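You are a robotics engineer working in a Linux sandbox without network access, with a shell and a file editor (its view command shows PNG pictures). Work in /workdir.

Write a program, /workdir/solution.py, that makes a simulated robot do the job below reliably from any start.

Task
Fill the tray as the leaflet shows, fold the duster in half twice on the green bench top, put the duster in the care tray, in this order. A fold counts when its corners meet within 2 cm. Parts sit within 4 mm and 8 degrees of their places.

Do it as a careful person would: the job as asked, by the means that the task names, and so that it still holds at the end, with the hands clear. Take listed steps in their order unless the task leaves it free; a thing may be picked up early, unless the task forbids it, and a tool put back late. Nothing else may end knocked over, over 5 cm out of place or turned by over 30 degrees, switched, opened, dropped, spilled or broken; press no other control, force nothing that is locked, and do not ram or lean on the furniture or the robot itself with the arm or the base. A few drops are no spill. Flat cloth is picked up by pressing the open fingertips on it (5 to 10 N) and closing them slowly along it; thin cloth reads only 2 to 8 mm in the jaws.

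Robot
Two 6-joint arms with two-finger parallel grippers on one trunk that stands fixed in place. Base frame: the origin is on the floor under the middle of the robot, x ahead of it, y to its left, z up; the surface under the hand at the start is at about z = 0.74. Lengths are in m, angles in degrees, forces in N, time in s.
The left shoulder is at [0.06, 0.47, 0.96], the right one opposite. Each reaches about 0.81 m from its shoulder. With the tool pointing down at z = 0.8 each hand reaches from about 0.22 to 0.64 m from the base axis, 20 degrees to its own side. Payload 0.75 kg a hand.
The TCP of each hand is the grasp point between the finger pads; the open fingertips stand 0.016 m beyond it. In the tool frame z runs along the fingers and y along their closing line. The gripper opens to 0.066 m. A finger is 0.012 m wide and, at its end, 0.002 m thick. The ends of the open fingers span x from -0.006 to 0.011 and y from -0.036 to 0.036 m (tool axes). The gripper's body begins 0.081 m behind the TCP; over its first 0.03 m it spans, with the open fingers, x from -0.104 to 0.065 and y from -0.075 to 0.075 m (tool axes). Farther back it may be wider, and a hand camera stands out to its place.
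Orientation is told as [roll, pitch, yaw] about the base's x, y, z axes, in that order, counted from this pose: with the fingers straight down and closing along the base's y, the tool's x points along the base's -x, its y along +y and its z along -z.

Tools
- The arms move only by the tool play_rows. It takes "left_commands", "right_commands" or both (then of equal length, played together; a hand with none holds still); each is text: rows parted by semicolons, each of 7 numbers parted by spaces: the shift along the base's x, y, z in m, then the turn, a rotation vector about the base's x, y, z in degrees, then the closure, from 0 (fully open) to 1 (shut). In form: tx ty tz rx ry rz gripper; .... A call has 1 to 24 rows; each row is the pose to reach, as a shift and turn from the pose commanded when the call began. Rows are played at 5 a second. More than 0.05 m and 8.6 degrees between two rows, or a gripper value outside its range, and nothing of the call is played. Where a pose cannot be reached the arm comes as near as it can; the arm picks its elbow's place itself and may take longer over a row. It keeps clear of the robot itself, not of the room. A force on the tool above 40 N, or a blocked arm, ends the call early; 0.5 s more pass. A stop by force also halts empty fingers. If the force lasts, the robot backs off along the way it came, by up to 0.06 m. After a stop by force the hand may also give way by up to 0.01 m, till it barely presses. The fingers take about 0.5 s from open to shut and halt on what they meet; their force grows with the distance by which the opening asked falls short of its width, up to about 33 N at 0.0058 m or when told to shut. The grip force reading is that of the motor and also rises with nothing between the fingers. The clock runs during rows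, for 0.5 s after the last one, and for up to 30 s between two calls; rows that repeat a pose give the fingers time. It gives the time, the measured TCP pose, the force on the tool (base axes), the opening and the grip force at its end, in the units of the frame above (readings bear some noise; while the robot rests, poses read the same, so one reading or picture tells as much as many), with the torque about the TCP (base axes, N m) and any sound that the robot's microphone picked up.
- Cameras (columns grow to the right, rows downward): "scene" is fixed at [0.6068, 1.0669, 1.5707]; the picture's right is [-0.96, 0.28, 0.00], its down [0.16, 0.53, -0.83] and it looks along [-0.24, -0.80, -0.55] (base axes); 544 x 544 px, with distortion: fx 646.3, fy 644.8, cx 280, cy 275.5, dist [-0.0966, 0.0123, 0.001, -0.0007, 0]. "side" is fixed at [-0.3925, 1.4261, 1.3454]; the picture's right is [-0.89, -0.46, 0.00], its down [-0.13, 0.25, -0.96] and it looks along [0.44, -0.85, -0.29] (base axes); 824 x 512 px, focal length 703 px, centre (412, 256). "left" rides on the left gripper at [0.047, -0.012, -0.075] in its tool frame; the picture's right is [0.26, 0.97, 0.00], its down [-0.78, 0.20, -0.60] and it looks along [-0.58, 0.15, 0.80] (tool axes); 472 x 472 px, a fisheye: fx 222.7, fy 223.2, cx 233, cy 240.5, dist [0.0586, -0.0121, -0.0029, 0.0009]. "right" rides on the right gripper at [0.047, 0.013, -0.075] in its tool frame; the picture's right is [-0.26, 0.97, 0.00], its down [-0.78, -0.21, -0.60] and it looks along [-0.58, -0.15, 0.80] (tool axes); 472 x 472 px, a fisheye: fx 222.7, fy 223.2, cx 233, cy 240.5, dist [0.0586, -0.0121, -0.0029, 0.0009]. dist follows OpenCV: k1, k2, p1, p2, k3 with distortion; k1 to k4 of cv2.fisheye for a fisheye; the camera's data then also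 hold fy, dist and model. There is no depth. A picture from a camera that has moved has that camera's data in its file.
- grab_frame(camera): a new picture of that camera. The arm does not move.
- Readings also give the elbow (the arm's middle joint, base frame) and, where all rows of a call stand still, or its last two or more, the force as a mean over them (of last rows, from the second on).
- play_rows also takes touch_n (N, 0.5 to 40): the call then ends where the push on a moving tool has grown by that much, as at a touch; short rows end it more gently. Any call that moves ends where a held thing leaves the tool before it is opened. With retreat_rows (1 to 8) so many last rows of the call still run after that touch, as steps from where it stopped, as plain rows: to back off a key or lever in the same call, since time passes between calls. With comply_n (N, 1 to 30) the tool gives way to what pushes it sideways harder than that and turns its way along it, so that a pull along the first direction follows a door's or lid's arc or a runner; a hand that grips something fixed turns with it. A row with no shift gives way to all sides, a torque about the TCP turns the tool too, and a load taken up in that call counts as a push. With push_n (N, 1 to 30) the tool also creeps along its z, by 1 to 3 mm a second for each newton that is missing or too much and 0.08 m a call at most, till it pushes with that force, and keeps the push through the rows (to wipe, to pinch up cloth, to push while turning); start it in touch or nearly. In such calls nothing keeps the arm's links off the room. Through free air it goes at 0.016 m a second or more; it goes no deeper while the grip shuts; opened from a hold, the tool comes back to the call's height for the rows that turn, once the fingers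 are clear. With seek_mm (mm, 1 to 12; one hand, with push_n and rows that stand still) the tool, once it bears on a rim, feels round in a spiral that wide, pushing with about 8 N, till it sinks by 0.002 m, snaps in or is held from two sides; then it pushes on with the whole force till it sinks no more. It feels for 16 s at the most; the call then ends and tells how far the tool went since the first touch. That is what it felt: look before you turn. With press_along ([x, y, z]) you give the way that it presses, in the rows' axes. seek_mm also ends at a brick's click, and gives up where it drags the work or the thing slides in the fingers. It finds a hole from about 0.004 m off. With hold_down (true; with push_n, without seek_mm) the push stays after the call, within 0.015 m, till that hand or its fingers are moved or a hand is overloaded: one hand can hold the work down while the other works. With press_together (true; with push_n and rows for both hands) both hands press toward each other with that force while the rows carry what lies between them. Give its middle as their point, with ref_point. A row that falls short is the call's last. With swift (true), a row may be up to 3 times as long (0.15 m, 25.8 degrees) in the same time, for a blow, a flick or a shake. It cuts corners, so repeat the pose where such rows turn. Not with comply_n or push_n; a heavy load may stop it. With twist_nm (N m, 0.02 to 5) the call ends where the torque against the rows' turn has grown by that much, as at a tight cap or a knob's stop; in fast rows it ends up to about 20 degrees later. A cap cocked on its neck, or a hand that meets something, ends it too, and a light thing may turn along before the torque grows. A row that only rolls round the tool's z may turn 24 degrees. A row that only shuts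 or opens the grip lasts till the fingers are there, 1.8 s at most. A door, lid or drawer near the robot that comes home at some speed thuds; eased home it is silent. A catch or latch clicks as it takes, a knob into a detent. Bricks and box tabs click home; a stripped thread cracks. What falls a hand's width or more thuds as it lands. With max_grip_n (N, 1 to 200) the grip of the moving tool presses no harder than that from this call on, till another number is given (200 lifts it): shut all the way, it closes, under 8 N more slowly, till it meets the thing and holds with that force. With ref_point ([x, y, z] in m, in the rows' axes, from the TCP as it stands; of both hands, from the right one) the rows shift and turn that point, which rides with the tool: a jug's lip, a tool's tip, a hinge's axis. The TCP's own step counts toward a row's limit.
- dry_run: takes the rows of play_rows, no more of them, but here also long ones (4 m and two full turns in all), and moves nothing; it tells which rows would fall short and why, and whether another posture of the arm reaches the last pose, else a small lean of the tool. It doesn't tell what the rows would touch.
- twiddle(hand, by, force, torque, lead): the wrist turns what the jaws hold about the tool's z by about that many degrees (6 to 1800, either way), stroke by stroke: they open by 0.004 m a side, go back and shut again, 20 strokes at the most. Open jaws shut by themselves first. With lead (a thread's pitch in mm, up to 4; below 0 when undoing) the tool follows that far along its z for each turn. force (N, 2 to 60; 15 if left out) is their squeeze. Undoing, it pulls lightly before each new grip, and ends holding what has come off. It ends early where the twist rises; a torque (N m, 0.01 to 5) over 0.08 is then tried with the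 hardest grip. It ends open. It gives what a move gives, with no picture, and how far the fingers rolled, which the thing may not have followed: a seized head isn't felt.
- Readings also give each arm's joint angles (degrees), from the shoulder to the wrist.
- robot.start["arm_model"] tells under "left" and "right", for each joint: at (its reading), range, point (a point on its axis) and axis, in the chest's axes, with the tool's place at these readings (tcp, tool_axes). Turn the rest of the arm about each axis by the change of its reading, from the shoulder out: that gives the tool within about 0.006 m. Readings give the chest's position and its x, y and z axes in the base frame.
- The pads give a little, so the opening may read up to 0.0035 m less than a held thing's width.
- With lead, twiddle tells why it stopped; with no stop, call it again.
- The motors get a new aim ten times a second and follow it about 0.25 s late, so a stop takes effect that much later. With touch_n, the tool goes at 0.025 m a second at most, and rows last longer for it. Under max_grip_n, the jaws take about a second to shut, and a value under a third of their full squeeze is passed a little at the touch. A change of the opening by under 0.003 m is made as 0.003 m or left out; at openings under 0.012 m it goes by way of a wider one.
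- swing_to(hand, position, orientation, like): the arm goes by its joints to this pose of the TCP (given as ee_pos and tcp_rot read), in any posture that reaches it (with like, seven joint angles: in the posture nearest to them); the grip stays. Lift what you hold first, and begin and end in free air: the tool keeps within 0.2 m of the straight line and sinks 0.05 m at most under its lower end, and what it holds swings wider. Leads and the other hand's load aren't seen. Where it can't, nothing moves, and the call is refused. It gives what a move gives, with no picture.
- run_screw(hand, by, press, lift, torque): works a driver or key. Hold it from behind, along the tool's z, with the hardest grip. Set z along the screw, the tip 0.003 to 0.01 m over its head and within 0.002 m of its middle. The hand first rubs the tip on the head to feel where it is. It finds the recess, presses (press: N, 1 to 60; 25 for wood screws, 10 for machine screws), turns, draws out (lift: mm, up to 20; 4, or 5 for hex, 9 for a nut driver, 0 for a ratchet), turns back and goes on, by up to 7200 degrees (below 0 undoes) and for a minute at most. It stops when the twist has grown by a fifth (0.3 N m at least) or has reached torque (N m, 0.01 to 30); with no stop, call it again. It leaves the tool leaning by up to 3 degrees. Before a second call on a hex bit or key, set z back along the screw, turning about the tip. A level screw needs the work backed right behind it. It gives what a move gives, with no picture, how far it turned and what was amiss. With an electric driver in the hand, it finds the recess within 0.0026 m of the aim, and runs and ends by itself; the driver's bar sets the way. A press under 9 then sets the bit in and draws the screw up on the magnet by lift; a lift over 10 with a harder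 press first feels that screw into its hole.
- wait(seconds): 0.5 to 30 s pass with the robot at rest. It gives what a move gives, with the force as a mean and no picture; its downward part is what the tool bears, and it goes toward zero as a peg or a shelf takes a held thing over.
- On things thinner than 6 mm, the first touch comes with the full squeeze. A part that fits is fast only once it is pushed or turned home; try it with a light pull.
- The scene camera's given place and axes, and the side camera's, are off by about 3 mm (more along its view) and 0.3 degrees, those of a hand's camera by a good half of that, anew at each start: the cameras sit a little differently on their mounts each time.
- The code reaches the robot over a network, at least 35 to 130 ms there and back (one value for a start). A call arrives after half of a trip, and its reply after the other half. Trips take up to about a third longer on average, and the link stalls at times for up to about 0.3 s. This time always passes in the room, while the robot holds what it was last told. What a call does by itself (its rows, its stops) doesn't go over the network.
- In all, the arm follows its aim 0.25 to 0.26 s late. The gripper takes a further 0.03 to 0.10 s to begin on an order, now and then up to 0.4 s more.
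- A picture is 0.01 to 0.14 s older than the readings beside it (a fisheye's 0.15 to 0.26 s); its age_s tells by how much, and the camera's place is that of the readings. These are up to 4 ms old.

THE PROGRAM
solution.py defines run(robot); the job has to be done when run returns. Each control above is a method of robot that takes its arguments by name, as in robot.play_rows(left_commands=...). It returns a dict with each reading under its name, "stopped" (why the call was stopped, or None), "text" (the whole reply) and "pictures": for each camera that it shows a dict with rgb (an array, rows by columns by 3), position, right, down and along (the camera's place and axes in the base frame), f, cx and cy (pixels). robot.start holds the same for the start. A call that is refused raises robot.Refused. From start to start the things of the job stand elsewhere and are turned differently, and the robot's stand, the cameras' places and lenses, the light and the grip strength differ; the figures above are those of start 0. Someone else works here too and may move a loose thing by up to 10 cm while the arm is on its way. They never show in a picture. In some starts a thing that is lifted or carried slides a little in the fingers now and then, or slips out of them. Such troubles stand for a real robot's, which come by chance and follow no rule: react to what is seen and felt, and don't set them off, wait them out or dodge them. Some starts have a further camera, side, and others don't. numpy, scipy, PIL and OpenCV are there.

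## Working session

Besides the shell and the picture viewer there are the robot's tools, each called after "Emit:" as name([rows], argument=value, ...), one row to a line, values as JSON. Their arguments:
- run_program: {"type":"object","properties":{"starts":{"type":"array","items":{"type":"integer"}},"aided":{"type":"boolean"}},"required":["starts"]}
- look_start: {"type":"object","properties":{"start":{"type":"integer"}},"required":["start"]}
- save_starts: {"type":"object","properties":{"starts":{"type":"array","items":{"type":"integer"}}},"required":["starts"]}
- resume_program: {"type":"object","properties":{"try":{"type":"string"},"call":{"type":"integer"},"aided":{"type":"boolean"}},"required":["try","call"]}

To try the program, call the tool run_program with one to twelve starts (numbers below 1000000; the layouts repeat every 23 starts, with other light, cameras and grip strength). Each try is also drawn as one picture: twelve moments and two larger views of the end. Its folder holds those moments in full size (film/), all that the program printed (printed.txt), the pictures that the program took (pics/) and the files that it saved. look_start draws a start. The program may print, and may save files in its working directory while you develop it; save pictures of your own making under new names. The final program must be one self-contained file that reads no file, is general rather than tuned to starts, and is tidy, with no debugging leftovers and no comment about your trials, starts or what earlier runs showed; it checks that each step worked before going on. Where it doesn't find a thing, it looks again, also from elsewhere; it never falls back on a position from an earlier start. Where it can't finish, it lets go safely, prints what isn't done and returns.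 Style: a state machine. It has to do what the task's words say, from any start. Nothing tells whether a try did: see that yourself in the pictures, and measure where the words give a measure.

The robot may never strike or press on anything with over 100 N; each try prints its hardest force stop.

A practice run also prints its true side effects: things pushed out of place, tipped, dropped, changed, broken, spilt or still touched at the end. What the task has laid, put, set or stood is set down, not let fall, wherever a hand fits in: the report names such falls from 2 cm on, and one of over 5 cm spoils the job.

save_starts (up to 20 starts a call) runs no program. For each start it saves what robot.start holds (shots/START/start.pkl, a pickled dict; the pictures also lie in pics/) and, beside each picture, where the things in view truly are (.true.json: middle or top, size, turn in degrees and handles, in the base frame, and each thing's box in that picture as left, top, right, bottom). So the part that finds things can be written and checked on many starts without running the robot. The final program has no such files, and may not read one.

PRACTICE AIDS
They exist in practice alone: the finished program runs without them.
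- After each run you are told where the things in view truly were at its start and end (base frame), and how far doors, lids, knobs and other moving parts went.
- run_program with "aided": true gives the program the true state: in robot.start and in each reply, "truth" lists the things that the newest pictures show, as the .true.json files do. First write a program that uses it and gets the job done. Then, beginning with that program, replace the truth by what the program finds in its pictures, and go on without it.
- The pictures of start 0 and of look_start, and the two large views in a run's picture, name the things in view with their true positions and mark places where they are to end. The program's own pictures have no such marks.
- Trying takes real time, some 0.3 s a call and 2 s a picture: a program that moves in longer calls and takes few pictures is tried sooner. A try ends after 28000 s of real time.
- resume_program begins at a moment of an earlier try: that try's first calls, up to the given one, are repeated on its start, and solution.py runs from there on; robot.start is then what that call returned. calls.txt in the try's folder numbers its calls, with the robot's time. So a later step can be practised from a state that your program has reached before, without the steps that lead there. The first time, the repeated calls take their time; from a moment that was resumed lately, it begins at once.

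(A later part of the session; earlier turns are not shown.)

View /workdir/runs/099_start408/film.png

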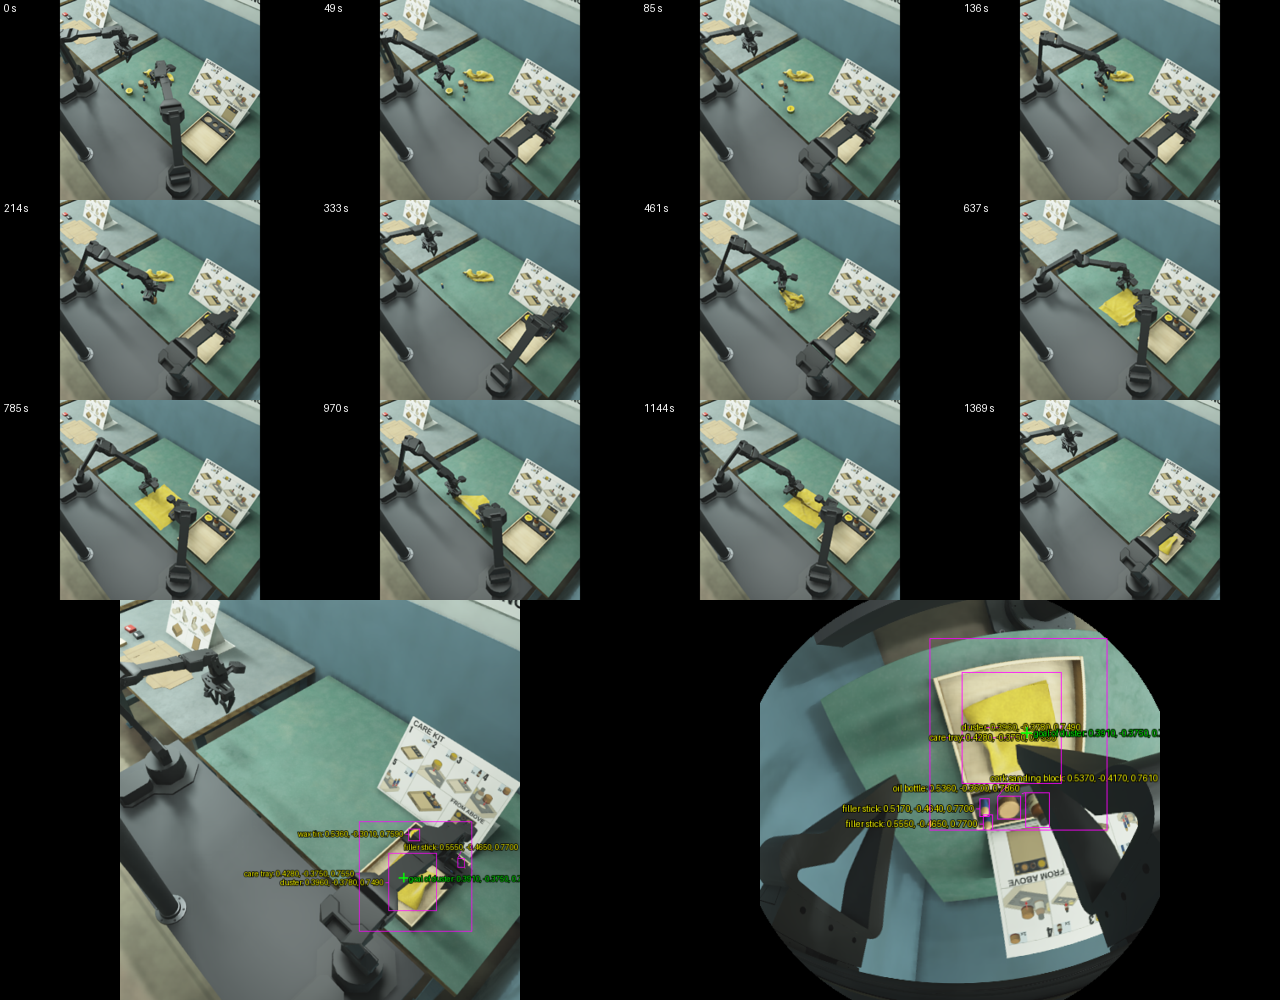

